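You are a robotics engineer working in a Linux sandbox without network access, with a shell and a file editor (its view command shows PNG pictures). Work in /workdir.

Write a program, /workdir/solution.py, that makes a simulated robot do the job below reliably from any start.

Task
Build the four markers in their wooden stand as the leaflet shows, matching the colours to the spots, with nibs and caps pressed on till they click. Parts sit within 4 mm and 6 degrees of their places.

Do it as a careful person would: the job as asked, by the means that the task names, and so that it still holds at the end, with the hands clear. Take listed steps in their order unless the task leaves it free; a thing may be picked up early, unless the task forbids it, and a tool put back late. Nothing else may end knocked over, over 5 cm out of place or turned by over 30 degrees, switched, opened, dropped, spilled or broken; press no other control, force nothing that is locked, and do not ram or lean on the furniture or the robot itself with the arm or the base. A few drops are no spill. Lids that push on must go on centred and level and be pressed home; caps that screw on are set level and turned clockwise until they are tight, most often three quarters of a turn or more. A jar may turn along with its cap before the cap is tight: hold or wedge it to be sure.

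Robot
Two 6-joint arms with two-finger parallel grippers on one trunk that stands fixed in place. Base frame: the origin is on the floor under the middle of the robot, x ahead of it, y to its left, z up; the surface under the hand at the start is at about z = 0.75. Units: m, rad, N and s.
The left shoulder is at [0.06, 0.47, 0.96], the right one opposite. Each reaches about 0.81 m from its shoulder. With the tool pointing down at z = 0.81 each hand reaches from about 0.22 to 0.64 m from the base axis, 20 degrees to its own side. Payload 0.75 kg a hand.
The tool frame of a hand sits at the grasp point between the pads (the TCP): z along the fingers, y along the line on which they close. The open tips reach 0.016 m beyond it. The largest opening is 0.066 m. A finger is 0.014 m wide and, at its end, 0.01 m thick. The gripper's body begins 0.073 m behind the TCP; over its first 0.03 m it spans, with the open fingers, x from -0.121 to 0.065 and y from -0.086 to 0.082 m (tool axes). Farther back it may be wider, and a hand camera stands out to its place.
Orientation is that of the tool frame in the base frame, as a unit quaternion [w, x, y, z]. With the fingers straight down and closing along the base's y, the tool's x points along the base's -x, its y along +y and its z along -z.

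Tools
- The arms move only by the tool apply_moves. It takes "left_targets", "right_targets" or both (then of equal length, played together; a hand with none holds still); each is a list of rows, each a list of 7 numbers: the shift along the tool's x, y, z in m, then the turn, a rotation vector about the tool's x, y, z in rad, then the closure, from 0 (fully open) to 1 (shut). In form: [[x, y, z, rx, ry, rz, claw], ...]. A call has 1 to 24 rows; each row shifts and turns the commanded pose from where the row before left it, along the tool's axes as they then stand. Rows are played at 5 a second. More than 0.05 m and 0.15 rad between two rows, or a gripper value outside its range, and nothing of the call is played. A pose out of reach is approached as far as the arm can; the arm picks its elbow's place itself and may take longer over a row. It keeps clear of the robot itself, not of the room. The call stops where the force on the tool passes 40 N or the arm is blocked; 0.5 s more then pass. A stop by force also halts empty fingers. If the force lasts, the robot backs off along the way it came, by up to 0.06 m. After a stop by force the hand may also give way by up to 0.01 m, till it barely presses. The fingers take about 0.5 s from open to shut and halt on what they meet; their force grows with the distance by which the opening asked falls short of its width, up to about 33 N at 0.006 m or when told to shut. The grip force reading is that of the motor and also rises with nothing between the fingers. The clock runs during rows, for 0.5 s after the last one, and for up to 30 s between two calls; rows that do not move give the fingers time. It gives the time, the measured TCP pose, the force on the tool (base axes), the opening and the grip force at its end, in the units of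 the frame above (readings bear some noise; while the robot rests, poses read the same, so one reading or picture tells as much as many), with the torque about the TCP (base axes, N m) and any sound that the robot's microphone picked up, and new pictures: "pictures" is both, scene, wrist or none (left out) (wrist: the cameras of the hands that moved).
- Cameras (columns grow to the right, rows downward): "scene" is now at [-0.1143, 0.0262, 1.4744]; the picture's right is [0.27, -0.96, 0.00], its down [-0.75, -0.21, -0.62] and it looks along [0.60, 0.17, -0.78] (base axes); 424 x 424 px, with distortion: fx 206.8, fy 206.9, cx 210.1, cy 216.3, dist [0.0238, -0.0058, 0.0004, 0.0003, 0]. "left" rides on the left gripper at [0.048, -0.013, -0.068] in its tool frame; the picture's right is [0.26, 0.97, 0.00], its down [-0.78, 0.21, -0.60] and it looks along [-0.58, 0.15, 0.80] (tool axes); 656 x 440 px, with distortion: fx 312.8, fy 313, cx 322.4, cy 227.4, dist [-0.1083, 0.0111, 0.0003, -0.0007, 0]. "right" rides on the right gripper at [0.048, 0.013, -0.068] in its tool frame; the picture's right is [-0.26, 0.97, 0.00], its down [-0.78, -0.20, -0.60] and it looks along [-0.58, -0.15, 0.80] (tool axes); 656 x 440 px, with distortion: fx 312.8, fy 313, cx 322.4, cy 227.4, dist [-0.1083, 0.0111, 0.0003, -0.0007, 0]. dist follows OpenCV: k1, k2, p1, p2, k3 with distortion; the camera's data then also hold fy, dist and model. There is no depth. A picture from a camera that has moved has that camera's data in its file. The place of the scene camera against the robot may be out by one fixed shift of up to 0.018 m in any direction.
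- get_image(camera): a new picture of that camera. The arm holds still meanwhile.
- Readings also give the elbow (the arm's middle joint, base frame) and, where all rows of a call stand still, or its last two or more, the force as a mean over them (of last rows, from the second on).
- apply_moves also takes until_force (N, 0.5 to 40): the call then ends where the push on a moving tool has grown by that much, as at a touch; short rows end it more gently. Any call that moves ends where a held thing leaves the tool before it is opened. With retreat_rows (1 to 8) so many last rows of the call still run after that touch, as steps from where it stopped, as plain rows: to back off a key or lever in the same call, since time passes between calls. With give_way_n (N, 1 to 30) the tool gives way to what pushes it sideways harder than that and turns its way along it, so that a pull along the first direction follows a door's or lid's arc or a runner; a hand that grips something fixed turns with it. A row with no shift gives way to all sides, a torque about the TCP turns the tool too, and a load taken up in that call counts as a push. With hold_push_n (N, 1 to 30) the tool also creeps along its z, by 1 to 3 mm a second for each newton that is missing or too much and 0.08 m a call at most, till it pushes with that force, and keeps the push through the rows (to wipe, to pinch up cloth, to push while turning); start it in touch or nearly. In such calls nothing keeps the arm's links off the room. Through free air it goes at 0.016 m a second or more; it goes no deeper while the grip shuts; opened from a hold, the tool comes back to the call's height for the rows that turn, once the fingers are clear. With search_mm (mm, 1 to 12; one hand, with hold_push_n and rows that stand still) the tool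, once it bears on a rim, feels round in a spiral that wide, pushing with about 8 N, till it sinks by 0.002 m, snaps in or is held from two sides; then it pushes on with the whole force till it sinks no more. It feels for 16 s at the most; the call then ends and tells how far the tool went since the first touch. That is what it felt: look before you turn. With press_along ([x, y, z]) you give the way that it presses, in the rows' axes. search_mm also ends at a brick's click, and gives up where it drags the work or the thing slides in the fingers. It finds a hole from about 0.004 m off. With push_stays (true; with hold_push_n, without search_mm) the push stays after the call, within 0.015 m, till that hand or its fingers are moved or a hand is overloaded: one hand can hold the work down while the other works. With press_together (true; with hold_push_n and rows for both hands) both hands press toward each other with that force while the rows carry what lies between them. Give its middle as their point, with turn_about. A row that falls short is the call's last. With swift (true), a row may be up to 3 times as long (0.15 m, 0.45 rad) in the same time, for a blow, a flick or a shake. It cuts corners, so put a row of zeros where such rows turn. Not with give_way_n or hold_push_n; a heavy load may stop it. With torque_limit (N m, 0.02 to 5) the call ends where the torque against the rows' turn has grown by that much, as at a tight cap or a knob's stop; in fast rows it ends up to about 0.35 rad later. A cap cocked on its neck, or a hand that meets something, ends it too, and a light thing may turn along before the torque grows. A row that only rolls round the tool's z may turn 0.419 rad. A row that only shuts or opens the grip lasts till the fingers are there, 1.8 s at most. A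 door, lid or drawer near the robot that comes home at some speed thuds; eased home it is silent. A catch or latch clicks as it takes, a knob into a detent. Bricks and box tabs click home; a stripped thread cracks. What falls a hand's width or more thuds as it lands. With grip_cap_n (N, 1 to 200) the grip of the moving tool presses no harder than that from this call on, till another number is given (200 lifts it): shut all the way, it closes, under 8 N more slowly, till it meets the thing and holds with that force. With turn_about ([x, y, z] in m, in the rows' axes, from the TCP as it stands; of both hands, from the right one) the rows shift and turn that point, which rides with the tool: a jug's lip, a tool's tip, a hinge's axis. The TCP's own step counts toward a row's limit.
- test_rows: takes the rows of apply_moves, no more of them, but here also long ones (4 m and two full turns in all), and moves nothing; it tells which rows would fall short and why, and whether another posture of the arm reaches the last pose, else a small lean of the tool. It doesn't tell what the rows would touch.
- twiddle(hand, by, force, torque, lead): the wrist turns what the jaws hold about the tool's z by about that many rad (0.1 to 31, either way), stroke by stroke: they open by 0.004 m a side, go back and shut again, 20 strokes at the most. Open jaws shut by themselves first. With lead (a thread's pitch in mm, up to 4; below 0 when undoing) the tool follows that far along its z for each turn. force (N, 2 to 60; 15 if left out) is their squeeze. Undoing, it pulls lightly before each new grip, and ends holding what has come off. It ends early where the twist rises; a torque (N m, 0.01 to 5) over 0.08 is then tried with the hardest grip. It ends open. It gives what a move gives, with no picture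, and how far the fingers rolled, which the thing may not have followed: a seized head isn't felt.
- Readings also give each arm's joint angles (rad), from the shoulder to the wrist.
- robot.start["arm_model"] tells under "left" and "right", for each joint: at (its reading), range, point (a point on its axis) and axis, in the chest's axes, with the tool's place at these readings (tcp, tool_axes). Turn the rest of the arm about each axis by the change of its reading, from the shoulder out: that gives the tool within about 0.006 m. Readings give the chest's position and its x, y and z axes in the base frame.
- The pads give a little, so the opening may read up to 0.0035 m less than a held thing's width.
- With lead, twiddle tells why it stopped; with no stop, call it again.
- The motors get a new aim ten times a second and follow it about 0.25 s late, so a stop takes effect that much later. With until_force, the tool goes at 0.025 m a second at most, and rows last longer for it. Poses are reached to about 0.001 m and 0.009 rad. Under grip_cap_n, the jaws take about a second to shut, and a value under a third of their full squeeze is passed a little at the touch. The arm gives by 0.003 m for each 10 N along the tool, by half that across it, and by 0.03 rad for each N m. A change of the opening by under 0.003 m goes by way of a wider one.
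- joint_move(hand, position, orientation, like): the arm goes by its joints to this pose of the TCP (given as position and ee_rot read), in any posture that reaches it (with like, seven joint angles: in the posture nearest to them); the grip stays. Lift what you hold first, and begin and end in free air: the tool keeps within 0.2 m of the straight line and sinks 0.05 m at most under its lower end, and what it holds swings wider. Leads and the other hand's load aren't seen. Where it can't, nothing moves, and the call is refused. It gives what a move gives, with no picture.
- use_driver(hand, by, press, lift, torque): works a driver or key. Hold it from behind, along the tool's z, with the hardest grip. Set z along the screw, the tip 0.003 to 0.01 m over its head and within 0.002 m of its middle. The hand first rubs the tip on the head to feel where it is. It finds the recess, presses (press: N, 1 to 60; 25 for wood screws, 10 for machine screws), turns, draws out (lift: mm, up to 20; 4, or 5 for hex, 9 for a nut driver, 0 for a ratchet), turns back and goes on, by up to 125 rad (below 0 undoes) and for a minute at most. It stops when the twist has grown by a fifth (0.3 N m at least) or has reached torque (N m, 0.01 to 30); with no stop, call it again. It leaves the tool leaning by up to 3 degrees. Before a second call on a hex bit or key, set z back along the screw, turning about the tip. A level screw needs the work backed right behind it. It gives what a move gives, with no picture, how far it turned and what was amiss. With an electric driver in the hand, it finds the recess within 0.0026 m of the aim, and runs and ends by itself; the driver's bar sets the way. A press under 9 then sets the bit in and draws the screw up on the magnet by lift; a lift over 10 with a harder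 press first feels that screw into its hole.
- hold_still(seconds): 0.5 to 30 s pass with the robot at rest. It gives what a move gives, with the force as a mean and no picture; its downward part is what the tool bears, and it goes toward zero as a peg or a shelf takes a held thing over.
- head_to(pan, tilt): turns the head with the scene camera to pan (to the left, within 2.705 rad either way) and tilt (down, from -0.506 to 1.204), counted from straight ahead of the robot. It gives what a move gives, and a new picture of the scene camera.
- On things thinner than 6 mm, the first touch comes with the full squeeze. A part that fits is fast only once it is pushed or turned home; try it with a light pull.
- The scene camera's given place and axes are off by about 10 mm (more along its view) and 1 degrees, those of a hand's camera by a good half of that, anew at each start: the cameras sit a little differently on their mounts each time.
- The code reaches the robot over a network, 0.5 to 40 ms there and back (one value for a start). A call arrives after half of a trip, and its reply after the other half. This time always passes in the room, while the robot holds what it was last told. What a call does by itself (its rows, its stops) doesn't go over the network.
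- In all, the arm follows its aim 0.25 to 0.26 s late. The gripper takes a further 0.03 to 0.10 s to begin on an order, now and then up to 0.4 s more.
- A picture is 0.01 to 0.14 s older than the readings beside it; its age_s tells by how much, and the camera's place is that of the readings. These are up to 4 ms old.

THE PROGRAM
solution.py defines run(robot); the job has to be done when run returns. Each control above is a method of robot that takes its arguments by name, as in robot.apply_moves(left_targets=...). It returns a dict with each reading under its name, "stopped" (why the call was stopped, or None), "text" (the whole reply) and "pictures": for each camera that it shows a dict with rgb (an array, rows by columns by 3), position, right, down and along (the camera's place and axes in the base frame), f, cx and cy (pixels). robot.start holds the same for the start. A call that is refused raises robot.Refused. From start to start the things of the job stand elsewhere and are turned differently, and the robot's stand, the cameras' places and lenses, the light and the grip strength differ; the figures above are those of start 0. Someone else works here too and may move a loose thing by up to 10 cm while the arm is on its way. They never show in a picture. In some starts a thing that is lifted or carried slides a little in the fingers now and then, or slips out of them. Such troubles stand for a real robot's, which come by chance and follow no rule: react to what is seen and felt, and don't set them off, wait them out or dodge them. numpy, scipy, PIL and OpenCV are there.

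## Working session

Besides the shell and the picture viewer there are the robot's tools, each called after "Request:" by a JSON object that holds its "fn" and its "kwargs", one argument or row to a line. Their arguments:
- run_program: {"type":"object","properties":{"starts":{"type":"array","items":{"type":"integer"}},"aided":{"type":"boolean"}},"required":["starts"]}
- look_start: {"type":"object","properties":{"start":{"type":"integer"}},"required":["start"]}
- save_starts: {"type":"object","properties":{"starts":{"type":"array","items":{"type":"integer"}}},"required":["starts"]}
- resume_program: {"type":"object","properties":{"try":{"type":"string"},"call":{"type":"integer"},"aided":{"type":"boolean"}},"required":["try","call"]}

Start 0 reads:
t: 0.0
left_position: [0.3595, 0.2143, 1.0657]
left_ee_rot: [-0.004, 0.001, 1.0, 0.003]
left_force: [1.2, -0.9, 0.4]
left_ft_torque: [0.0, -0.01, 0.01]
left_width: 0.0658
left_grasp_force: 0.0
left_joint angles: [0.707, 0.124, 0.0, 1.401, 0.0, 1.628, 0.705]
left_elbow: [0.1339, 0.4077, 1.2476]
right_position: [0.3595, -0.6729, 0.9618]
right_ee_rot: [-0.015, 0.002, 1.0, 0.011]
right_force: [0.5, 0.7, 0.1]
right_ft_torque: [-0.01, -0.02, 0.02]
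right_width: 0.0662
right_grasp_force: 0.1
right_joint angles: [-0.597, 0.08, 0.0, 1.806, 0.0, 1.293, -0.597]
right_elbow: [0.1288, -0.5153, 1.255]
chest position: [-0.0003, 0.0004, 0.9607]
chest axes: [[1.0, 0.0, 0.0], [0.0, 1.0, 0.0], [0.0, 0.0, 1.0]]
head pan, tilt: [0.276, 0.897]
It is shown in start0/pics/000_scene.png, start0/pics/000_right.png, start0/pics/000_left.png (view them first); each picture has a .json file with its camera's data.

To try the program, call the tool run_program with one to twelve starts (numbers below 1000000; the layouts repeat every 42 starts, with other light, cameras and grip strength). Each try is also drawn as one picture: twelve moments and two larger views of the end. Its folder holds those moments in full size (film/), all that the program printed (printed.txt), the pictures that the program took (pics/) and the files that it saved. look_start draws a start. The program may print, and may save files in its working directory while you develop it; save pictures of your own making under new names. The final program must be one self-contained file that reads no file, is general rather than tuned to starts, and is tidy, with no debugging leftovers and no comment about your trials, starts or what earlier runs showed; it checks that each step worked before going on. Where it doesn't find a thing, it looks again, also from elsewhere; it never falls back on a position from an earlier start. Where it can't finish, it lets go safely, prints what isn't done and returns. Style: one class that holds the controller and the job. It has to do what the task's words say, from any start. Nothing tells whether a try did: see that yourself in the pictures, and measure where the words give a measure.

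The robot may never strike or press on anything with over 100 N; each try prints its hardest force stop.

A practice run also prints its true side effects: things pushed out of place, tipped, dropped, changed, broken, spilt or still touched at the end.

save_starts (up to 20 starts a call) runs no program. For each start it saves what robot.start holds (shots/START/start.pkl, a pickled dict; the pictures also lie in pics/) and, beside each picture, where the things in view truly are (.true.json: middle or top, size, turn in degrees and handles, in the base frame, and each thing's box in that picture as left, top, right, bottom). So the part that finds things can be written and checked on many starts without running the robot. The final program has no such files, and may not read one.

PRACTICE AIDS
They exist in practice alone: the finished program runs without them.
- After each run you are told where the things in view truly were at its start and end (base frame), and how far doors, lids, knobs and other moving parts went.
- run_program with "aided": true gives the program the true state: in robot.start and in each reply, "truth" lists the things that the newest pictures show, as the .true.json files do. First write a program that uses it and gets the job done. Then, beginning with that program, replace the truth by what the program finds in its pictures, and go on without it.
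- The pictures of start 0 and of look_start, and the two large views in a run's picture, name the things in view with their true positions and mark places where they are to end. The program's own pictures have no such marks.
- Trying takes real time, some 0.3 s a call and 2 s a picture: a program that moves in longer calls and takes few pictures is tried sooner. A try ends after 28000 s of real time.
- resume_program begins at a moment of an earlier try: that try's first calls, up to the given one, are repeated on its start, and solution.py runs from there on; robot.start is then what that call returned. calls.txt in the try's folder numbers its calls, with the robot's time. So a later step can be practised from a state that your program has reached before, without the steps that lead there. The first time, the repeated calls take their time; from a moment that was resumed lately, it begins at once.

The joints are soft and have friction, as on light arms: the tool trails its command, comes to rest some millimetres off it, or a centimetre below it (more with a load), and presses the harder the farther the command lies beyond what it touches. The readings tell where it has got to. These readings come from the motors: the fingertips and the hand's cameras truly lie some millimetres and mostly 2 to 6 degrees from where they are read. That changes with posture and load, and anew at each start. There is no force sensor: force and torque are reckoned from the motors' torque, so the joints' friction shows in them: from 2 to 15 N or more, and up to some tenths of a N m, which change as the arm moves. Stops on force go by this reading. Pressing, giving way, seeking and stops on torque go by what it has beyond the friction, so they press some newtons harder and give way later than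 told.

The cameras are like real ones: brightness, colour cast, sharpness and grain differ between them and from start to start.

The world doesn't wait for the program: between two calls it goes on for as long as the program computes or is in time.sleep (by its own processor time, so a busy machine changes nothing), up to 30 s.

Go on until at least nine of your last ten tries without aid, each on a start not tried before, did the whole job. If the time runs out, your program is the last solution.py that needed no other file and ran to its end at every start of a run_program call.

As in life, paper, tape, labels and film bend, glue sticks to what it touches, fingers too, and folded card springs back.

```bash
cd /workdir; ls -laR . | head -50; cat start0/pics/*.json; nproc; free -g; python3 -V; pip list 2>/dev/null
```

```text
.:
total 16
drwxr-xr-x  4 agent agent 4096 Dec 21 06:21 .
drwxr-xr-x 22 root  root  4096 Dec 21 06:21 ..
drwxr-xr-x  2 agent agent 4096 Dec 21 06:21 pics
drwxr-xr-x  3 agent agent 4096 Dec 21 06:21 start0

./pics:
total 8
drwxr-xr-x 2 agent agent 4096 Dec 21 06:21 .
drwxr-xr-x 4 agent agent 4096 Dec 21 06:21 ..

./start0:
total 12
drwxr-xr-x 3 agent agent 4096 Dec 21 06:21 .
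drwxr-xr-x 4 agent agent 4096 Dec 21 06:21 ..
drwxr-xr-x 2 agent agent 4096 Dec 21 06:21 pics

./start0/pics:
total 1016
drwxr-xr-x 2 agent agent   4096 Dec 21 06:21 .
drwxr-xr-x 3 agent agent   4096 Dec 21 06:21 ..
-rw-r--r-- 1 agent agent    277 Jan  1  1970 000_left.json
-rw-r--r-- 1 agent agent 413350 Jan  1  1970 000_left.png
-rw-r--r-- 1 agent agent    279 Jan  1  1970 000_right.json
-rw-r--r-- 1 agent agent 353213 Jan  1  1970 000_right.png
-rw-r--r-- 1 agent agent    277 Jan  1  1970 000_scene.json
-rw-r--r-- 1 agent agent 249698 Jan  1  1970 000_scene.png
{"position": [0.3121, 0.2001, 1.1333], "right": [-0.2549, 0.9668, 0.0113], "down": [0.7819, 0.1992, 0.5907], "along": [0.5689, 0.1594, -0.8068], "f": 312.8, "cx": 322.4, "cy": 227.4, "fy": 313.0, "dist": [-0.1083, 0.0111, 0.0003, -0.0007, 0], "model": "radial", "age_s": 0.023}{"position": [0.3104, -0.6616, 1.0318], "right": [0.2577, 0.9662, 0.0122], "down": [0.7939, -0.2189, 0.5673], "along": [0.5507, -0.1365, -0.8235], "f": 312.8, "cx": 322.4, "cy": 227.4, "fy": 313.0, "dist": [-0.1083, 0.0111, 0.0003, -0.0007, 0], "model": "radial", "age_s": 0.017}{"position": [-0.1143, 0.0262, 1.4744], "right": [0.2721, -0.9623, 0.0], "down": [-0.7517, -0.2126, -0.6243], "along": [0.6008, 0.1699, -0.7812], "f": 206.8, "cx": 210.1, "cy": 216.3, "fy": 206.9, "dist": [0.0238, -0.0058, 0.0004, 0.0003, 0], "model": "radial", "age_s": 0.039}2
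               total        used        free      shared  buff/cache   available
Mem:               3           0           3           0           0           3
Swap:              0           0           0
Python 3.13.15
```

View /workdir/start0/pics/000_scene.png

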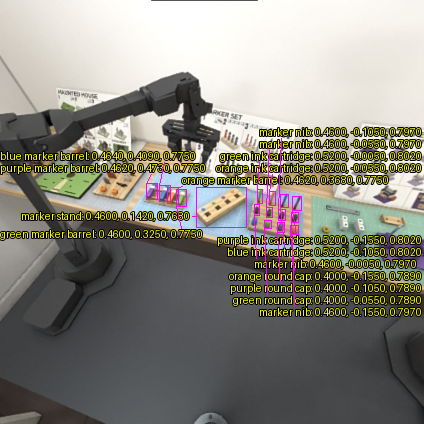

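View /workdir/start0/pics/000_left.png

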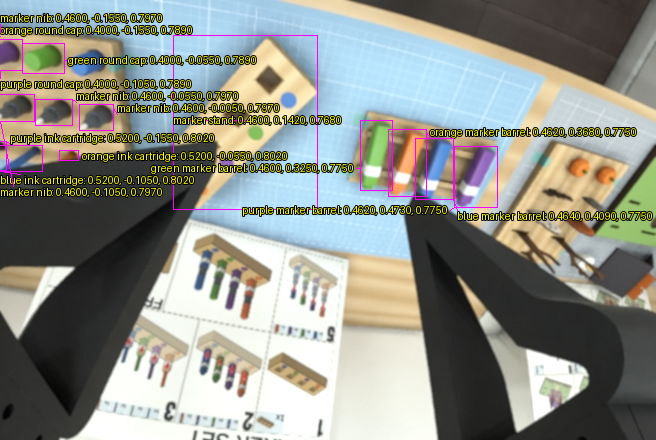

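View /workdir/start0/pics/000_right.png

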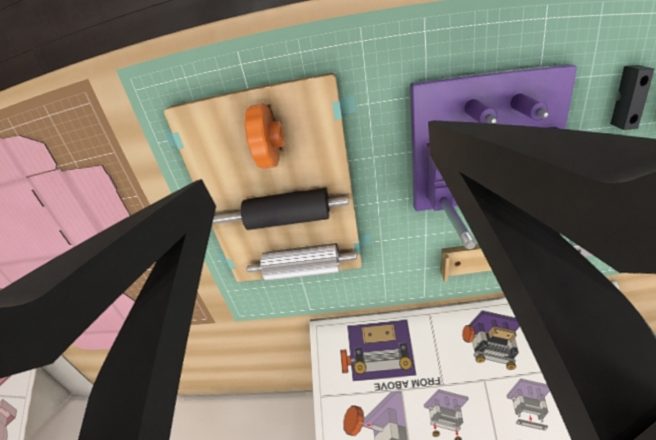

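Request:
{"fn": "save_starts", "kwargs": {
  "starts": [0,1,2,3,4,5,6,7,8,9,10,11,12,13,14,15,16,17,18,19]
}}

```text
shots/0: start.pkl, pics/000_scene.true.json, pics/000_right.true.json, pics/000_left.true.json
shots/1: start.pkl, pics/000_scene.true.json, pics/000_right.true.json, pics/000_left.true.json
shots/2: start.pkl, pics/000_scene.true.json, pics/000_right.true.json, pics/000_left.true.json
shots/3: start.pkl, pics/000_scene.true.json, pics/000_right.true.json, pics/000_left.true.json
shots/4: start.pkl, pics/000_scene.true.json, pics/000_right.true.json, pics/000_left.true.json
shots/5: start.pkl, pics/000_scene.true.json, pics/000_right.true.json, pics/000_left.true.json
shots/6: start.pkl, pics/000_scene.true.json, pics/000_right.true.json, pics/000_left.true.json
shots/7: start.pkl, pics/000_scene.true.json, pics/000_right.true.json, pics/000_left.true.json
shots/8: start.pkl, pics/000_scene.true.json, pics/000_right.true.json, pics/000_left.true.json
shots/9: start.pkl, pics/000_scene.true.json, pics/000_right.true.json, pics/000_left.true.json
shots/10: start.pkl, pics/000_scene.true.json, pics/000_right.true.json, pics/000_left.true.json
shots/11: start.pkl, pics/000_scene.true.json, pics/000_right.true.json, pics/000_left.true.json
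shots/12: start.pkl, pics/000_scene.true.json, pics/000_right.true.json, pics/000_left.true.json
shots/13: start.pkl, pics/000_scene.true.json, pics/000_right.true.json, pics/000_left.true.json
shots/14: start.pkl, pics/000_scene.true.json, pics/000_right.true.json, pics/000_left.true.json
shots/15: start.pkl, pics/000_scene.true.json, pics/000_right.true.json, pics/000_left.true.json
shots/16: start.pkl, pics/000_scene.true.json, pics/000_right.true.json, pics/000_left.true.json
shots/17: start.pkl, pics/000_scene.true.json, pics/000_right.true.json, pics/000_left.true.json
shots/18: start.pkl, pics/000_scene.true.json, pics/000_right.true.json, pics/000_left.true.json
shots/19: start.pkl, pics/000_scene.true.json, pics/000_right.true.json, pics/000_left.true.json
```

Request:
{"fn": "look_start", "kwargs": {
  "start": 1
}}

```text
t: 0.0
left_position: [0.3347, 0.3437, 1.0325]
left_ee_rot: [-0.003, 0.001, 1.0, 0.003]
left_force: [-1.1, 0.3, -0.5]
left_ft_torque: [0.02, -0.03, -0.03]
left_width: 0.0659
left_grasp_force: 0.1
left_joint angles: [0.429, -0.176, 0.0, 1.859, -0.002, 1.468, 0.428]
left_elbow: [0.0655, 0.4679, 1.266]
right_position: [0.3531, -0.0297, 0.999]
right_ee_rot: [-0.004, -0.001, 1.0, -0.005]
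right_force: [-0.8, 0.1, -0.3]
right_ft_torque: [-0.03, 0.0, 0.0]
right_width: 0.066
right_grasp_force: 0.0
right_joint angles: [0.984, 0.681, 0.0, 0.744, 0.002, 1.731, 0.981]
right_elbow: [0.1899, -0.2754, 1.156]
chest position: [-0.0008, -0.0004, 0.96]
chest axes: [[1.0, 0.0, 0.0], [0.0, 1.0, 0.0], [0.0, 0.0, 1.0]]
head pan, tilt: [0.452, 0.93]
pictures: runs/002_start1/pics/000_scene.png, runs/002_start1/pics/000_right.png, runs/002_start1/pics/000_left.png
```

Request:
{"fn": "save_starts", "kwargs": {
  "starts": [20,21,22,23,24,25,26,27,28,29,30,31,32,33,34,35,36,37,38,39]
}}

```text
shots/20: start.pkl, pics/000_scene.true.json, pics/000_right.true.json, pics/000_left.true.json
shots/21: start.pkl, pics/000_scene.true.json, pics/000_right.true.json, pics/000_left.true.json
shots/22: start.pkl, pics/000_scene.true.json, pics/000_right.true.json, pics/000_left.true.json
shots/23: start.pkl, pics/000_scene.true.json, pics/000_right.true.json, pics/000_left.true.json
shots/24: start.pkl, pics/000_scene.true.json, pics/000_right.true.json, pics/000_left.true.json
shots/25: start.pkl, pics/000_scene.true.json, pics/000_right.true.json, pics/000_left.true.json
shots/26: start.pkl, pics/000_scene.true.json, pics/000_right.true.json, pics/000_left.true.json
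shots/27: start.pkl, pics/000_scene.true.json, pics/000_right.true.json, pics/000_left.true.json
shots/28: start.pkl, pics/000_scene.true.json, pics/000_right.true.json, pics/000_left.true.json
shots/29: start.pkl, pics/000_scene.true.json, pics/000_right.true.json, pics/000_left.true.json
shots/30: start.pkl, pics/000_scene.true.json, pics/000_right.true.json, pics/000_left.true.json
shots/31: start.pkl, pics/000_scene.true.json, pics/000_right.true.json, pics/000_left.true.json
shots/32: start.pkl, pics/000_scene.true.json, pics/000_right.true.json, pics/000_left.true.json
shots/33: start.pkl, pics/000_scene.true.json, pics/000_right.true.json, pics/000_left.true.json
shots/34: start.pkl, pics/000_scene.true.json, pics/000_right.true.json, pics/000_left.true.json
shots/35: start.pkl, pics/000_scene.true.json, pics/000_right.true.json, pics/000_left.true.json
shots/36: start.pkl, pics/000_scene.true.json, pics/000_right.true.json, pics/000_left.true.json
shots/37: start.pkl, pics/000_scene.true.json, pics/000_right.true.json, pics/000_left.true.json
shots/38: start.pkl, pics/000_scene.true.json, pics/000_right.true.json, pics/000_left.true.json
shots/39: start.pkl, pics/000_scene.true.json, pics/000_right.true.json, pics/000_left.true.json
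```

```bash
cd /workdir; ls shots/0 shots/0/pics; cat shots/0/pics/000_scene.true.json; python3 -c "
import pickle
d=pickle.load(open('shots/0/start.pkl','rb'))
for k,v in d.items():
    if k=='pictures':
        for c,p in v.items(): print(c,{a:(b if a!='rgb' else b.shape) for a,b in p.items()})
    else: print(k,':',v)
"; python3 -c "import numpy,scipy,cv2,PIL;print(numpy.__version__,scipy.__version__,cv2.__version__,PIL.__version__)"; python3 -c "import matplotlib"
```

```text
shots/0:
pics
start.pkl

shots/0/pics:
000_left.json
000_left.png
000_left.true.json
000_right.json
000_right.png
000_right.true.json
000_scene.json
000_scene.png
000_scene.true.json
{"time_s": 0.0, "things": [{"name": "marker stand", "centre": [0.46, 0.142, 0.768], "size": [0.22, 0.075, 0.036], "yaw": 144.0, "tilt": 0, "foot_top_z": [0.75, 0.786], "box": [196, 187, 246, 227]}, {"name": "orange marker barrel", "centre": [0.462, 0.368, 0.775], "size": [0.02, 0.02, 0.088], "yaw": -89.0, "tilt": 90, "foot_top_z": [0.765, 0.785], "box": [167, 187, 178, 203]}, {"name": "orange ink cartridge", "centre": [0.52, -0.055, 0.802], "size": [0.01, 0.01, 0.094], "yaw": -90.0, "tilt": 0, "foot_top_z": [0.755, 0.849], "box": [269, 191, 275, 205]}, {"name": "purple marker barrel", "centre": [0.462, 0.473, 0.775], "size": [0.02, 0.02, 0.088], "yaw": -87.0, "tilt": 90, "foot_top_z": [0.765, 0.785], "box": [146, 183, 157, 199]}, {"name": "purple ink cartridge", "centre": [0.52, -0.155, 0.802], "size": [0.01, 0.01, 0.094], "yaw": -90.0, "tilt": 0, "foot_top_z": [0.755, 0.849], "box": [292, 196, 301, 210]}, {"name": "green marker barrel", "centre": [0.46, 0.325, 0.775], "size": [0.02, 0.02, 0.088], "yaw": -86.0, "tilt": 90, "foot_top_z": [0.765, 0.785], "box": [176, 189, 186, 206]}, {"name": "green ink cartridge",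 "centre": [0.52, -0.005, 0.802], "size": [0.01, 0.01, 0.094], "yaw": -90.0, "tilt": 0, "foot_top_z": [0.755, 0.849], "box": [257, 189, 262, 203]}, {"name": "blue marker barrel", "centre": [0.464, 0.409, 0.775], "size": [0.02, 0.02, 0.088], "yaw": -87.0, "tilt": 90, "foot_top_z": [0.765, 0.785], "box": [159, 185, 170, 201]}, {"name": "blue ink cartridge", "centre": [0.52, -0.105, 0.802], "size": [0.01, 0.01, 0.094], "yaw": -90.0, "tilt": 0, "foot_top_z": [0.755, 0.849], "box": [280, 194, 288, 207]}, {"name": "marker nib", "centre": [0.46, -0.005, 0.797], "size": [0.02, 0.02, 0.054], "yaw": -90.0, "tilt": 0, "foot_top_z": [0.77, 0.824], "box": [254, 204, 259, 215]}, {"name": "orange round cap", "centre": [0.4, -0.155, 0.789], "size": [0.02, 0.02, 0.038], "yaw": -90.0, "tilt": 0, "foot_top_z": [0.77, 0.808], "box": [290, 225, 298, 234]}, {"name": "marker nib", "centre": [0.46, -0.055, 0.797], "size": [0.02, 0.02, 0.054], "yaw": -90.0, "tilt": 0, "foot_top_z": [0.77, 0.824], "box": [266, 207, 272, 217]}, {"name": "purple round cap", "centre": [0.4, -0.105, 0.789], "size": [0.02, 0.02, 0.038], "yaw": -90.0, "tilt": 0, "foot_top_z": [0.77, 0.808], "box": [277, 222, 284, 232]}, {"name": "marker nib", "centre": [0.46, -0.105, 0.797], "size": [0.02, 0.02, 0.054], "yaw": -90.0, "tilt": 0, "foot_top_z": [0.77, 0.824], "box": [278, 209, 285, 220]}, {"name": "green round cap", "centre": [0.4, -0.055, 0.789], "size": [0.02, 0.02, 0.038], "yaw": -90.0, "tilt": 0, "foot_top_z": [0.77, 0.808], "box": [264, 220, 271, 228]}, {"name": "marker nib", "centre": [0.46, -0.155, 0.797], "size": [0.02, 0.02, 0.054], "yaw": -90.0, "tilt": 0, "foot_top_z": [0.77, 0.824], "box": [291, 212, 298, 222]}]}stopped : None
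text : t: 0.0
left_position: [0.3595, 0.2143, 1.0657]
left_ee_rot: [-0.004, 0.001, 1.0, 0.003]
left_force: [1.2, -0.9, 0.4]
left_ft_torque: [0.0, -0.01, 0.01]
left_width: 0.0658
left_grasp_force: 0.0
left_joint angles: [0.707, 0.124, 0.0, 1.401, 0.0, 1.628, 0.705]
left_elbow: [0.1339, 0.4077, 1.2476]
right_position: [0.3595, -0.6729, 0.9618]
right_ee_rot: [-0.015, 0.002, 1.0, 0.011]
right_force: [0.5, 0.7, 0.1]
right_ft_torque: [-0.01, -0.02, 0.02]
right_width: 0.0662
right_grasp_force: 0.1
right_joint angles: [-0.597, 0.08, 0.0, 1.806, 0.0, 1.293, -0.597]
right_elbow: [0.1288, -0.5153, 1.255]
chest position: [-0.0003, 0.0004, 0.9607]
chest axes: [[1.0, 0.0, 0.0], [0.0, 1.0, 0.0], [0.0, 0.0, 1.0]]
head pan, tilt: [0.276, 0.897]
t : 0.0
left_position : [0.3595, 0.2143, 1.0657]
left_ee_rot : [-0.004, 0.001, 1.0, 0.003]
left_force : [1.2, -0.9, 0.4]
left_ft_torque : [0.0, -0.01, 0.01]
left_width : 0.0658
left_grasp_force : 0.0
left_joint angles : [0.707, 0.124, 0.0, 1.401, 0.0, 1.628, 0.705]
left_elbow : [0.1339, 0.4077, 1.2476]
right_position : [0.3595, -0.6729, 0.9618]
right_ee_rot : [-0.015, 0.002, 1.0, 0.011]
right_force : [0.5, 0.7, 0.1]
right_ft_torque : [-0.01, -0.02, 0.02]
right_width : 0.0662
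right_grasp_force : 0.1
right_joint angles : [-0.597, 0.08, 0.0, 1.806, 0.0, 1.293, -0.597]
right_elbow : [0.1288, -0.5153, 1.255]
chest position : [-0.0003, 0.0004, 0.9607]
chest axes : [[1.0, 0.0, 0.0], [0.0, 1.0, 0.0], [0.0, 0.0, 1.0]]
head pan, tilt : [0.276, 0.897]
scene {'position': array([-0.1143,  0.0262,  1.4744]), 'right': array([ 0.2721, -0.9623,  0.    ]), 'down': array([-0.7517, -0.2126, -0.6243]), 'along': array([ 0.6008,  0.1699, -0.7812]), 'f': 206.8, 'cx': 210.1, 'cy': 216.3, 'fy': 206.9, 'dist': array([ 0.0238, -0.0058,  0.0004,  0.0003,  0.    ]), 'model': 'radial', 'age_s': 0.039, 'rgb': (424, 424, 3)}
right {'position': array([ 0.3104, -0.6616,  1.0318]), 'right': array([0.2577, 0.9662, 0.0122]), 'down': array([ 0.7939, -0.2189,  0.5673]), 'along': array([ 0.5507, -0.1365, -0.8235]), 'f': 312.8, 'cx': 322.4, 'cy': 227.4, 'fy': 313.0, 'dist': array([-0.1083,  0.0111,  0.0003, -0.0007,  0.    ]), 'model': 'radial', 'age_s': 0.017, 'rgb': (440, 656, 3)}
left {'position': array([0.3121, 0.2001, 1.1333]), 'right': array([-0.2549,  0.9668,  0.0113]), 'down': array([0.7819, 0.1992, 0.5907]), 'along': array([ 0.5689,  0.1594, -0.8068]), 'f': 312.8, 'cx': 322.4, 'cy': 227.4, 'fy': 313.0, 'dist': array([-0.1083,  0.0111,  0.0003, -0.0007,  0.    ]), 'model': 'radial', 'age_s': 0.023, 'rgb': (440, 656, 3)}
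2.3.5 1.16.1 4.12.0 12.3.0Traceback (most recent call last):
  File "<string>", line 1, in <module>
    import matplotlib
ModuleNotFoundError: No module named 'matplotlib'
```

View /workdir/runs/002_start1/pics/000_scene.png

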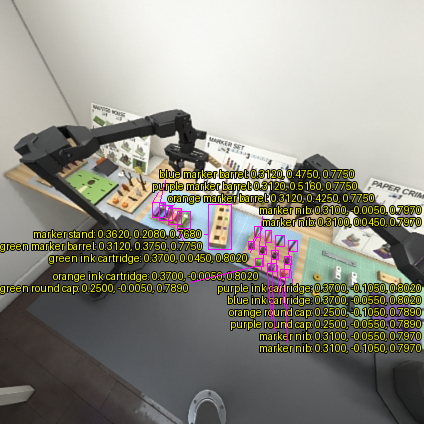

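Request:
{"fn": "save_starts", "kwargs": {
  "starts": [40,41,42,43]
}}

```text
shots/40: start.pkl, pics/000_scene.true.json, pics/000_right.true.json, pics/000_left.true.json
shots/41: start.pkl, pics/000_scene.true.json, pics/000_right.true.json, pics/000_left.true.json
shots/42: start.pkl, pics/000_scene.true.json, pics/000_right.true.json, pics/000_left.true.json
shots/43: start.pkl, pics/000_scene.true.json, pics/000_right.true.json, pics/000_left.true.json
```

```bash
cd /workdir; cat > lay.py <<'E'
import json,pickle,glob,numpy as np
for s in range(44):
    try: d=pickle.load(open(f'shots/{s}/start.pkl','rb'))
    except: continue
    T={}
    for c in ['scene','left','right']:
        for t in json.load(open(f'shots/{s}/pics/000_{c}.true.json'))['things']:
            T[(t['name'],tuple(t['centre']))]=t
    T=list(T.values())
    st=[t for t in T if 'stand' in t['name']][0]
    def grp(k): 
        L=sorted([t for t in T if k in t['name']],key=lambda t:t['centre'][1])
        return L
    print(s,'stand',st['centre'],st['yaw'],'L',d['left_position'],'R',d['right_position'],d['head pan, tilt'])
    for k in ['barrel','cap','nib','cartridge']:
        print('    ',k,[(t['name'][0],*t['centre'][:2],t['yaw']) if k=='barrel' else (t['name'][0],*t['centre'][:2]) for t in grp(k)], set(tuple(t['size']) for t in grp(k)), set(t['name'].split(' ',1)[1] for t in grp(k)))
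    o=[t['name'] for t in T if not any(k in t['name'] for k in ['barrel','cap','nib','cartridge','stand'])]
    if o: print(o)
E
python3 lay.py | head -130
```

```text
0 stand [0.46, 0.142, 0.768] 144.0 L [0.3595, 0.2143, 1.0657] R [0.3595, -0.6729, 0.9618] [0.276, 0.897]
     barrel [('g', 0.46, 0.325, -86.0), ('o', 0.462, 0.368, -89.0), ('b', 0.464, 0.409, -87.0), ('p', 0.462, 0.473, -87.0)] {(0.02, 0.02, 0.088)} {'marker barrel'}
     cap [('o', 0.4, -0.155), ('p', 0.4, -0.105), ('g', 0.4, -0.055)] {(0.02, 0.02, 0.038)} {'round cap'}
     nib [('m', 0.46, -0.155), ('m', 0.46, -0.105), ('m', 0.46, -0.055), ('m', 0.46, -0.005)] {(0.02, 0.02, 0.054)} {'nib'}
     cartridge [('p', 0.52, -0.155), ('b', 0.52, -0.105), ('o', 0.52, -0.055), ('g', 0.52, -0.005)] {(0.01, 0.01, 0.094)} {'ink cartridge'}
1 stand [0.362, 0.208, 0.768] 16.0 L [0.3347, 0.3437, 1.0325] R [0.3531, -0.0297, 0.999] [0.452, 0.93]
     barrel [('g', 0.312, 0.375, -90.0), ('o', 0.312, 0.425, -90.0), ('b', 0.312, 0.475, -90.0), ('p', 0.312, 0.516, -86.0)] {(0.02, 0.02, 0.088)} {'marker barrel'}
     cap [('o', 0.25, -0.105), ('p', 0.25, -0.055), ('g', 0.25, -0.005)] {(0.02, 0.02, 0.038)} {'round cap'}
     nib [('m', 0.31, -0.105), ('m', 0.31, -0.055), ('m', 0.31, -0.005), ('m', 0.31, 0.045)] {(0.02, 0.02, 0.054)} {'nib'}
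     cartridge [('p', 0.37, -0.105), ('b', 0.37, -0.055), ('o', 0.37, -0.005), ('g', 0.37, 0.045)] {(0.01, 0.01, 0.094)} {'ink cartridge'}
2 stand [0.5, 0.107, 0.768] 166.0 L [0.3535, 0.2259, 1.0529] R [0.2806, -0.0753, 1.062] [0.176, 0.749]
     barrel [('g', 0.466, 0.329, -87.0), ('o', 0.462, 0.375, -90.0), ('b', 0.462, 0.411, -89.0), ('p', 0.462, 0.475, -90.0)] {(0.02, 0.02, 0.088)} {'marker barrel'}
     cap [('o', 0.4, -0.155), ('p', 0.4, -0.105), ('g', 0.4, -0.055)] {(0.02, 0.02, 0.038)} {'round cap'}
     nib [('m', 0.46, -0.155), ('m', 0.46, -0.105), ('m', 0.46, -0.055), ('m', 0.46, -0.005)] {(0.02, 0.02, 0.054)} {'nib'}
     cartridge [('p', 0.52, -0.155), ('b', 0.52, -0.105), ('o', 0.52, -0.055), ('g', 0.52, -0.005)] {(0.01, 0.01, 0.094)} {'ink cartridge'}
3 stand [0.372, 0.086, 0.768] -123.0 L [0.41, 0.194, 0.9742] R [0.3703, -0.1929, 1.0215] [0.229, 0.768]
     barrel [('g', 0.362, 0.225, -90.0), ('o', 0.356, 0.267, -94.0), ('b', 0.361, 0.313, -90.0), ('p', 0.361, 0.367, -89.0)] {(0.02, 0.02, 0.088)} {'marker barrel'}
     cap [('o', 0.3, -0.255), ('p', 0.3, -0.205), ('g', 0.3, -0.155)] {(0.02, 0.02, 0.038)} {'round cap'}
     nib [('m', 0.36, -0.255), ('m', 0.36, -0.205), ('m', 0.36, -0.155), ('m', 0.36, -0.105)] {(0.02, 0.02, 0.054)} {'nib'}
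     cartridge [('p', 0.42, -0.255), ('b', 0.42, -0.205), ('o', 0.42, -0.155), ('g', 0.42, -0.105)] {(0.01, 0.01, 0.094)} {'ink cartridge'}
4 stand [0.363, 0.125, 0.768] 93.0 L [0.2688, 0.1097, 1.085] R [0.3378, -0.1017, 0.9947] [0.136, 0.881]
     barrel [('g', 0.362, 0.275, -90.0), ('o', 0.359, 0.33, -95.0), ('b', 0.362, 0.375, -90.0), ('p', 0.361, 0.416, -90.0)] {(0.02, 0.02, 0.088)} {'marker barrel'}
     cap [('o', 0.3, -0.205), ('p', 0.3, -0.155), ('g', 0.3, -0.105)] {(0.02, 0.02, 0.038)} {'round cap'}
     nib [('m', 0.36, -0.205), ('m', 0.36, -0.155), ('m', 0.36, -0.105), ('m', 0.36, -0.055)] {(0.02, 0.02, 0.054)} {'nib'}
     cartridge [('p', 0.42, -0.205), ('b', 0.42, -0.155), ('o', 0.42, -0.105), ('g', 0.42, -0.055)] {(0.01, 0.01, 0.094)} {'ink cartridge'}
5 stand [0.367, 0.113, 0.768] 45.0 L [0.3071, 0.1751, 1.0618] R [0.3411, -0.0924, 0.9999] [0.152, 0.986]
     barrel [('g', 0.36, 0.282, -93.0), ('o', 0.363, 0.335, -92.0), ('b', 0.362, 0.375, -90.0), ('p', 0.354, 0.436, -91.0)] {(0.02, 0.02, 0.088)} {'marker barrel'}
     cap [('o', 0.3, -0.205), ('p', 0.3, -0.155), ('g', 0.3, -0.105)] {(0.02, 0.02, 0.038)} {'round cap'}
     nib [('m', 0.36, -0.205), ('m', 0.36, -0.155), ('m', 0.36, -0.105), ('m', 0.36, -0.055)] {(0.02, 0.02, 0.054)} {'nib'}
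     cartridge [('p', 0.42, -0.205), ('b', 0.42, -0.155), ('o', 0.42, -0.105), ('g', 0.42, -0.055)] {(0.01, 0.01, 0.094)} {'ink cartridge'}
6 stand [0.561, 0.089, 0.768] 165.0 L [0.3677, 0.2004, 1.0133] R [0.3347, -0.7065, 0.9837] [0.297, 0.918]
     barrel [('g', 0.512, 0.275, -90.0), ('o', 0.51, 0.328, -83.0), ('b', 0.512, 0.375, -90.0), ('p', 0.512, 0.425, -90.0)] {(0.02, 0.02, 0.088)} {'marker barrel'}
     cap [('o', 0.45, -0.205), ('p', 0.45, -0.155), ('g', 0.45, -0.105)] {(0.02, 0.02, 0.038)} {'round cap'}
     nib [('m', 0.51, -0.205), ('m', 0.51, -0.155), ('m', 0.51, -0.105), ('m', 0.51, -0.055)] {(0.02, 0.02, 0.054)} {'nib'}
     cartridge [('p', 0.57, -0.205), ('b', 0.57, -0.155), ('o', 0.57, -0.105), ('g', 0.57, -0.055)] {(0.01, 0.01, 0.094)} {'ink cartridge'}
7 stand [0.343, 0.08, 0.768] -27.0 L [0.3365, 0.1087, 1.0101] R [0.3796, -0.1733, 0.974] [0.173, 1.103]
     barrel [('g', 0.31, 0.235, -92.0), ('o', 0.312, 0.275, -90.0), ('b', 0.306, 0.318, -86.0), ('p', 0.317, 0.379, -92.0)] {(0.02, 0.02, 0.088)} {'marker barrel'}
     cap [('o', 0.25, -0.255), ('p', 0.25, -0.205), ('g', 0.25, -0.155)] {(0.02, 0.02, 0.038)} {'round cap'}
     nib [('m', 0.31, -0.255), ('m', 0.31, -0.205), ('m', 0.31, -0.155), ('m', 0.31, -0.105)] {(0.02, 0.02, 0.054)} {'nib'}
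     cartridge [('p', 0.37, -0.255), ('b', 0.37, -0.205), ('o', 0.37, -0.155), ('g', 0.37, -0.105)] {(0.01, 0.01, 0.094)} {'ink cartridge'}
8 stand [0.354, 0.151, 0.768] -1.0 L [0.4183, 0.2975, 0.9975] R [0.3382, -0.1008, 1.0064] [0.185, 1.105]
     barrel [('g', 0.36, 0.334, -93.0), ('o', 0.362, 0.375, -90.0), ('b', 0.362, 0.425, -90.0), ('p', 0.358, 0.473, -90.0)] {(0.02, 0.02, 0.088)} {'marker barrel'}
     cap [('o', 0.3, -0.155), ('p', 0.3, -0.105), ('g', 0.3, -0.055)] {(0.02, 0.02, 0.038)} {'round cap'}
     nib [('m', 0.36, -0.155), ('m', 0.36, -0.105), ('m', 0.36, -0.055), ('m', 0.36, -0.005)] {(0.02, 0.02, 0.054)} {'nib'}
     cartridge [('p', 0.42, -0.155), ('b', 0.42, -0.105), ('o', 0.42, -0.055), ('g', 0.42, -0.005)] {(0.01, 0.01, 0.094)} {'ink cartridge'}
9 stand [0.394, 0.144, 0.768] 28.0 L [0.3014, 0.1858, 1.0853] R [0.2876, -0.0369, 1.0591] [0.304, 1.012]
     barrel [('g', 0.356, 0.33, -93.0), ('o', 0.362, 0.375, -90.0), ('b', 0.357, 0.416, -94.0), ('p', 0.362, 0.475, -90.0)] {(0.02, 0.02, 0.088)} {'marker barrel'}
     cap [('o', 0.3, -0.155), ('p', 0.3, -0.105), ('g', 0.3, -0.055)] {(0.02, 0.02, 0.038)} {'round cap'}
     nib [('m', 0.36, -0.155), ('m', 0.36, -0.105), ('m', 0.36, -0.055), ('m', 0.36, -0.005)] {(0.02, 0.02, 0.054)} {'nib'}
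     cartridge [('p', 0.42, -0.155), ('b', 0.42, -0.105), ('o', 0.42, -0.055), ('g', 0.42, -0.005)] {(0.01, 0.01, 0.094)} {'ink cartridge'}
10 stand [0.344, 0.059, 0.768] 45.0 L [0.3442, 0.0816, 0.9726] R [0.3508, -0.2271, 1.0625] [0.079, 1.1]
     barrel [('g', 0.306, 0.215, -89.0), ('o', 0.312, 0.275, -90.0), ('b', 0.309, 0.332, -88.0), ('p', 0.308, 0.375, -90.0)] {(0.02, 0.02, 0.088)} {'marker barrel'}
     cap [('o', 0.25, -0.255), ('p', 0.25, -0.205), ('g', 0.25, -0.155)] {(0.02, 0.02, 0.038)} {'round cap'}
     nib [('m', 0.31, -0.255), ('m', 0.31, -0.205), ('m', 0.31, -0.155), ('m', 0.31, -0.105)] {(0.02, 0.02, 0.054)} {'nib'}
     cartridge [('p', 0.37, -0.255), ('b', 0.37, -0.205), ('o', 0.37, -0.155), ('g', 0.37, -0.105)] {(0.01, 0.01, 0.094)} {'ink cartridge'}
11 stand [0.397, 0.053, 0.768] -14.0 L [0.3275, 0.1334, 1.0256] R [0.2683, -0.1101, 1.0683] [0.122, 0.979]
     barrel [('g', 0.364, 0.278, -82.0), ('o', 0.362, 0.325, -90.0), ('b', 0.362, 0.375, -90.0), ('p', 0.356, 0.424, -85.0)] {(0.02, 0.02, 0.088)} {'marker barrel'}
     cap [('o', 0.3, -0.205), ('p', 0.3, -0.155), ('g', 0.3, -0.105)] {(0.02, 0.02, 0.038)} {'round cap'}
     nib [('m', 0.36, -0.205), ('m', 0.36, -0.155), ('m', 0.36, -0.105), ('m', 0.36, -0.055)] {(0.02, 0.02, 0.054)} {'nib'}
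     cartridge [('p', 0.42, -0.205), ('b', 0.42, -0.155), ('o', 0.42, -0.105), ('g', 0.42, -0.055)] {(0.01, 0.01, 0.094)} {'ink cartridge'}
12 stand [0.478, 0.053, 0.768] 91.0 L [0.3245, 0.1429, 1.0009] R [0.2605, -0.126, 1.0865] [-0.002, 0.81]
     barrel [('g', 0.362, 0.225, -90.0), ('o', 0.362, 0.276, -85.0), ('b', 0.362, 0.331, -93.0), ('p', 0.36, 0.384, -88.0)] {(0.02, 0.02, 0.088)} {'marker barrel'}
     cap [('o', 0.3, -0.255), ('p', 0.3, -0.205), ('g', 0.3, -0.155)] {(0.02, 0.02, 0.038)} {'round cap'}
     nib [('m', 0.36, -0.255), ('m', 0.36, -0.205), ('m', 0.36, -0.155), ('m', 0.36, -0.105)] {(0.02, 0.02, 0.054)} {'nib'}
     cartridge [('p', 0.42, -0.255), ('b', 0.42, -0.205), ('o', 0.42, -0.155), ('g', 0.42, -0.105)] {(0.01, 0.01, 0.094)} {'ink cartridge'}
13 stand [0.446, 0.103, 0.768] -27.0 L [0.3101, 0.1709, 1.0624] R [0.2686, -0.1072, 1.0802] [0.059, 0.745]
     barrel [('g', 0.417, 0.266, -87.0), ('o', 0.413, 0.324, -86.0), ('b', 0.412, 0.375, -90.0), ('p', 0.413, 0.414, -91.0)] {(0.02, 0.02, 0.088)} {'marker barrel'}
     cap [('o', 0.35, -0.205), ('p', 0.35, -0.155), ('g', 0.35, -0.105)] {(0.02, 0.02, 0.038)} {'round cap'}
     nib [('m', 0.41, -0.205), ('m', 0.41, -0.155), ('m', 0.41, -0.105), ('m', 0.41, -0.055)] {(0.02, 0.02, 0.054)} {'nib'}
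     cartridge [('p', 0.47, -0.205), ('b', 0.47, -0.155), ('o', 0.47, -0.105), ('g', 0.47, -0.055)] {(0.01, 0.01, 0.094)} {'ink cartridge'}
14 stand [0.519, 0.164, 0.768] -110.0 L [0.3396, 0.2441, 1.0311] R [0.2764, -0.0875, 1.0803] [0.229, 0.759]
     barrel [('g', 0.462, 0.325, -90.0), ('o', 0.458, 0.363, -91.0), ('b', 0.463, 0.428, -90.0), ('p', 0.462, 0.475, -90.0)] {(0.02, 0.02, 0.088)} {'marker barrel'}
     cap [('o', 0.4, -0.155), ('p', 0.4, -0.105), ('g', 0.4, -0.055)] {(0.02, 0.02, 0.038)} {'round cap'}
     nib [('m', 0.46, -0.155), ('m', 0.46, -0.105), ('m', 0.46, -0.055), ('m', 0.46, -0.005)] {(0.02, 0.02, 0.054)} {'nib'}
     cartridge [('p', 0.52, -0.155), ('b', 0.52, -0.105), ('o', 0.52, -0.055), ('g', 0.52, -0.005)] {(0.01, 0.01, 0.094)} {'ink cartridge'}
15 stand [0.288, 0.229, 0.768] -104.0 L [0.3489, 0.336, 1.0769] R [0.2894, -0.0157, 1.0364] [0.394, 1.15]
     barrel [('g', 0.357, 0.383, -94.0), ('o', 0.362, 0.425, -90.0), ('b', 0.362, 0.475, -90.0), ('p', 0.364, 0.516, -84.0)] {(0.02, 0.02, 0.088)} {'marker barrel'}
     cap [('o', 0.3, -0.105), ('p', 0.3, -0.055), ('g', 0.3, -0.005)] {(0.02, 0.02, 0.038)} {'round cap'}
     nib [('m', 0.36, -0.105), ('m', 0.36, -0.055), ('m', 0.36, -0.005), ('m', 0.36, 0.045)] {(0.02, 0.02, 0.054)} {'nib'}
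     cartridge [('p', 0.42, -0.105), ('b', 0.42, -0.055), ('o', 0.42, -0.005), ('g', 0.42, 0.045)] {(0.01, 0.01, 0.094)} {'ink cartridge'}
16 stand [0.391, 0.121, 0.768] 52.0 L [0.3828, 0.2355, 1.0209] R [0.2811, -0.073, 1.0496] [0.168, 0.838]
     barrel [('g', 0.357, 0.269, -88.0), ('o', 0.358, 0.336, -94.0), ('b', 0.361, 0.382, -84.0), ('p', 0.362, 0.425, -90.0)] {(0.02, 0.02, 0.088)} {'marker barrel'}
     cap [('o', 0.3, -0.205), ('p', 0.3, -0.155), ('g', 0.3, -0.105)] {(0.02, 0.02, 0.038)} {'round cap'}
     nib [('m', 0.36, -0.205), ('m', 0.36, -0.155), ('m', 0.36, -0.105), ('m', 0.36, -0.055)] {(0.02, 0.02, 0.054)} {'nib'}
     cartridge [('p', 0.42, -0.205), ('b', 0.42, -0.155), ('o', 0.42, -0.105), ('g', 0.42, -0.055)] {(0.01, 0.01, 0.094)} {'ink cartridge'}
17 stand [0.428, 0.047, 0.768] -47.0 L [0.3317, 0.1258, 1.0501] R [0.3745, -0.1875, 1.0196] [0.178, 0.834]
     barrel [('g', 0.409, 0.235, -90.0), ('o', 0.412, 0.275, -90.0), ('b', 0.408, 0.314, -95.0), ('p', 0.405, 0.37, -87.0)] {(0.02, 0.02, 0.088)} {'marker barrel'}
     cap [('o', 0.35, -0.255), ('p', 0.35, -0.205), ('g', 0.35, -0.155)] {(0.02, 0.02, 0.038)} {'round cap'}
     nib [('m', 0.41, -0.255), ('m', 0.41, -0.205), ('m', 0.41, -0.155), ('m', 0.41, -0.105)] {(0.02, 0.02, 0.054)} {'nib'}
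     cartridge [('p', 0.47, -0.255), ('b', 0.47, -0.205), ('o', 0.47, -0.155), ('g', 0.47, -0.105)] {(0.01, 0.01, 0.094)} {'ink cartridge'}
18 stand [0.36, 0.164, 0.768] -74.0 L [0.4016, 0.3193, 1.0147] R [0.3474, -0.0656, 0.9715] [0.152, 1.042]
     barrel [('g', 0.364, 0.324, -84.0), ('o', 0.358, 0.374, -94.0), ('b', 0.362, 0.425, -90.0), ('p', 0.362, 0.472, -99.0)] {(0.02, 0.02, 0.088)} {'marker barrel'}
     cap [('o', 0.3, -0.155), ('p', 0.3, -0.105), ('g', 0.3, -0.055)] {(0.02, 0.02, 0.038)} {'round cap'}
     nib [('m', 0.36, -0.155), ('m', 0.36, -0.105), ('m', 0.36, -0.055), ('m', 0.36, -0.005)] {(0.02, 0.02, 0.054)} {'nib'}
     cartridge [('p', 0.42, -0.155), ('b', 0.42, -0.105), ('o', 0.42, -0.055), ('g', 0.42, -0.005)] {(0.01, 0.01, 0.094)} {'ink cartridge'}
19 stand [0.351, 0.083, 0.768] -168.0 L [0.3817, 0.1746, 1.0026] R [0.3282, -0.1344, 1.0155] [0.319, 0.929]
     barrel [('g', 0.366, 0.278, -86.0), ('o', 0.355, 0.325, -90.0), ('b', 0.361, 0.392, -88.0), ('p', 0.359, 0.434, -88.0)] {(0.02, 0.02, 0.088)} {'marker barrel'}
     cap [('o', 0.3, -0.205), ('p', 0.3, -0.155), ('g', 0.3, -0.105)] {(0.02, 0.02, 0.038)} {'round cap'}
     nib [('m', 0.36, -0.205), ('m', 0.36, -0.155), ('m', 0.36, -0.105), ('m', 0.36, -0.055)] {(0.02, 0.02, 0.054)} {'nib'}
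     cartridge [('p', 0.42, -0.205), ('b', 0.42, -0.155), ('o', 0.42, -0.105), ('g', 0.42, -0.055)] {(0.01, 0.01, 0.094)} {'ink cartridge'}
20 stand [0.496, 0.017, 0.768] -63.0 L [0.2816, 0.0739, 1.0664] R [0.3662, -0.2026, 1.0272] [-0.016, 1.0]
     barrel [('g', 0.404, 0.175, -94.0), ('o', 0.412, 0.229, -90.0), ('b', 0.406, 0.273, -94.0), ('p', 0.409, 0.323, -76.0)] {(0.02, 0.02, 0.088)} {'marker barrel'}
     cap [('o', 0.35, -0.305), ('p', 0.35, -0.255), ('g', 0.35, -0.205)] {(0.02, 0.02, 0.038)} {'round cap'}
     nib [('m', 0.41, -0.305), ('m', 0.41, -0.255), ('m', 0.41, -0.205), ('m', 0.41, -0.155)] {(0.02, 0.02, 0.054)} {'nib'}
     cartridge [('p', 0.47, -0.305), ('b', 0.47, -0.255), ('o', 0.47, -0.205), ('g', 0.47, -0.155)] {(0.01, 0.01, 0.094)} {'ink cartridge'}
21 stand [0.413, 0.113, 0.768] 108.0 L [0.3053, 0.1816, 1.0819] R [0.3371, -0.113, 1.0187] [0.145, 1.038]
     barrel [('g', 0.362, 0.275, -90.0), ('o', 0.362, 0.325, -90.0), ('b', 0.362, 0.375, -90.0), ('p', 0.359, 0.426, -87.0)] {(0.02, 0.02, 0.088)} {'marker barrel'}
     cap [('o', 0.3, -0.205), ('p', 0.3, -0.155), ('g', 0.3, -0.105)] {(0.02, 0.02, 0.038)} {'round cap'}
     nib [('m', 0.36, -0.205), ('m', 0.36, -0.155), ('m', 0.36, -0.105), ('m', 0.36, -0.055)] {(0.02, 0.02, 0.054)} {'nib'}
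     cartridge [('p', 0.42, -0.205), ('b', 0.42, -0.155), ('o', 0.42, -0.105), ('g', 0.42, -0.055)] {(0.01, 0.01, 0.094)} {'ink cartridge'}
22 stand [0.482, 0.161, 0.768] 148.0 L [0.3423, 0.2394, 1.0495] R [0.3641, -0.6715, 1.0387] [0.202, 1.038]
     barrel [('g', 0.462, 0.325, -90.0), ('o', 0.458, 0.361, -89.0), ('b', 0.461, 0.431, -89.0), ('p', 0.46, 0.484, -94.0)] {(0.02, 0.02, 0.088)} {'marker barrel'}
     cap [('o', 0.4, -0.155), ('p', 0.4, -0.105), ('g', 0.4, -0.055)] {(0.02, 0.02, 0.038)} {'round cap'}
     nib [('m', 0.46, -0.155), ('m', 0.46, -0.105), ('m', 0.46, -0.055), ('m', 0.46, -0.005)] {(0.02, 0.02, 0.054)} {'nib'}
     cartridge [('p', 0.52, -0.155), ('b', 0.52, -0.105), ('o', 0.52, -0.055), ('g', 0.52, -0.005)] {(0.01, 0.01, 0.094)} {'ink cartridge'}
23 stand [0.47, 0.004, 0.768] 55.0 L [0.3405, 0.1024, 1.024] R [0.356, -0.2776, 1.0446] [-0.087, 0.693]
     barrel [('g', 0.412, 0.175, -90.0), ('o', 0.414, 0.213, -86.0), ('b', 0.412, 0.275, -90.0), ('p', 0.407, 0.315, -96.0)] {(0.02, 0.02, 0.088)} {'marker barrel'}
     cap [('o', 0.35, -0.305), ('p', 0.35, -0.255), ('g', 0.35, -0.205)] {(0.02, 0.02, 0.038)} {'round cap'}
     nib [('m', 0.41, -0.305), ('m', 0.41, -0.255), ('m', 0.41, -0.205), ('m', 0.41, -0.155)] {(0.02, 0.02, 0.054)} {'nib'}
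     cartridge [('p', 0.47, -0.305), ('b', 0.47, -0.255), ('o', 0.47, -0.205), ('g', 0.47, -0.155)] {(0.01, 0.01, 0.094)} {'ink cartridge'}
24 stand [0.46, 0.121, 0.768] -10.0 L [0.3347, 0.1154, 1.0314] R [0.336, -0.1122, 0.9964] [0.002, 1.068]
     barrel [('g', 0.455, 0.221, -91.0), ('o', 0.458, 0.276, -90.0), ('b', 0.465, 0.314, -92.0), ('p', 0.463, 0.375, -81.0)] {(0.02, 0.02, 0.088)} {'marker barrel'}
     cap [('o', 0.4, -0.255), ('p', 0.4, -0.205), ('g', 0.4, -0.155)] {(0.02, 0.02, 0.038)} {'round cap'}
     nib [('m', 0.46, -0.255), ('m', 0.46, -0.205), ('m', 0.46, -0.155), ('m', 0.46, -0.105)] {(0.02, 0.02, 0.054)} {'nib'}
     cartridge [('p', 0.52, -0.255), ('b', 0.52, -0.205), ('o', 0.52, -0.155), ('g', 0.52, -0.105)] {(0.01, 0.01, 0.094)} {'ink cartridge'}
25 stand [0.348, 0.123, 0.768] 4.0 L [0.3153, 0.1618, 1.0768] R [0.3906, -0.1525, 0.9724] [0.183, 0.981]
     barrel [('g', 0.309, 0.27, -85.0), ('o', 0.314, 0.318, -90.0), ('b', 0.311, 0.383, -92.0), ('p', 0.314, 0.429, -86.0)] {(0.02, 0.02, 0.088)} {'marker barrel'}
     cap [('o', 0.25, -0.205), ('p', 0.25, -0.155), ('g', 0.25, -0.105)] {(0.02, 0.02, 0.038)} {'round cap'}
     nib [('m', 0.31, -0.205), ('m', 0.31, -0.155), ('m', 0.31, -0.105), ('m', 0.31, -0.055)] {(0.02, 0.02, 0.054)} {'nib'}
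     cartridge [('p', 0.37, -0.205), ('b', 0.37, -0.155), ('o', 0.37, -0.105), ('g', 0.37, -0.055)] {(0.01, 0.01, 0.094)} {'ink cartridge'}Exception ignored on flushing sys.stdout:
BrokenPipeError: [Errno 32] Broken pipe
```

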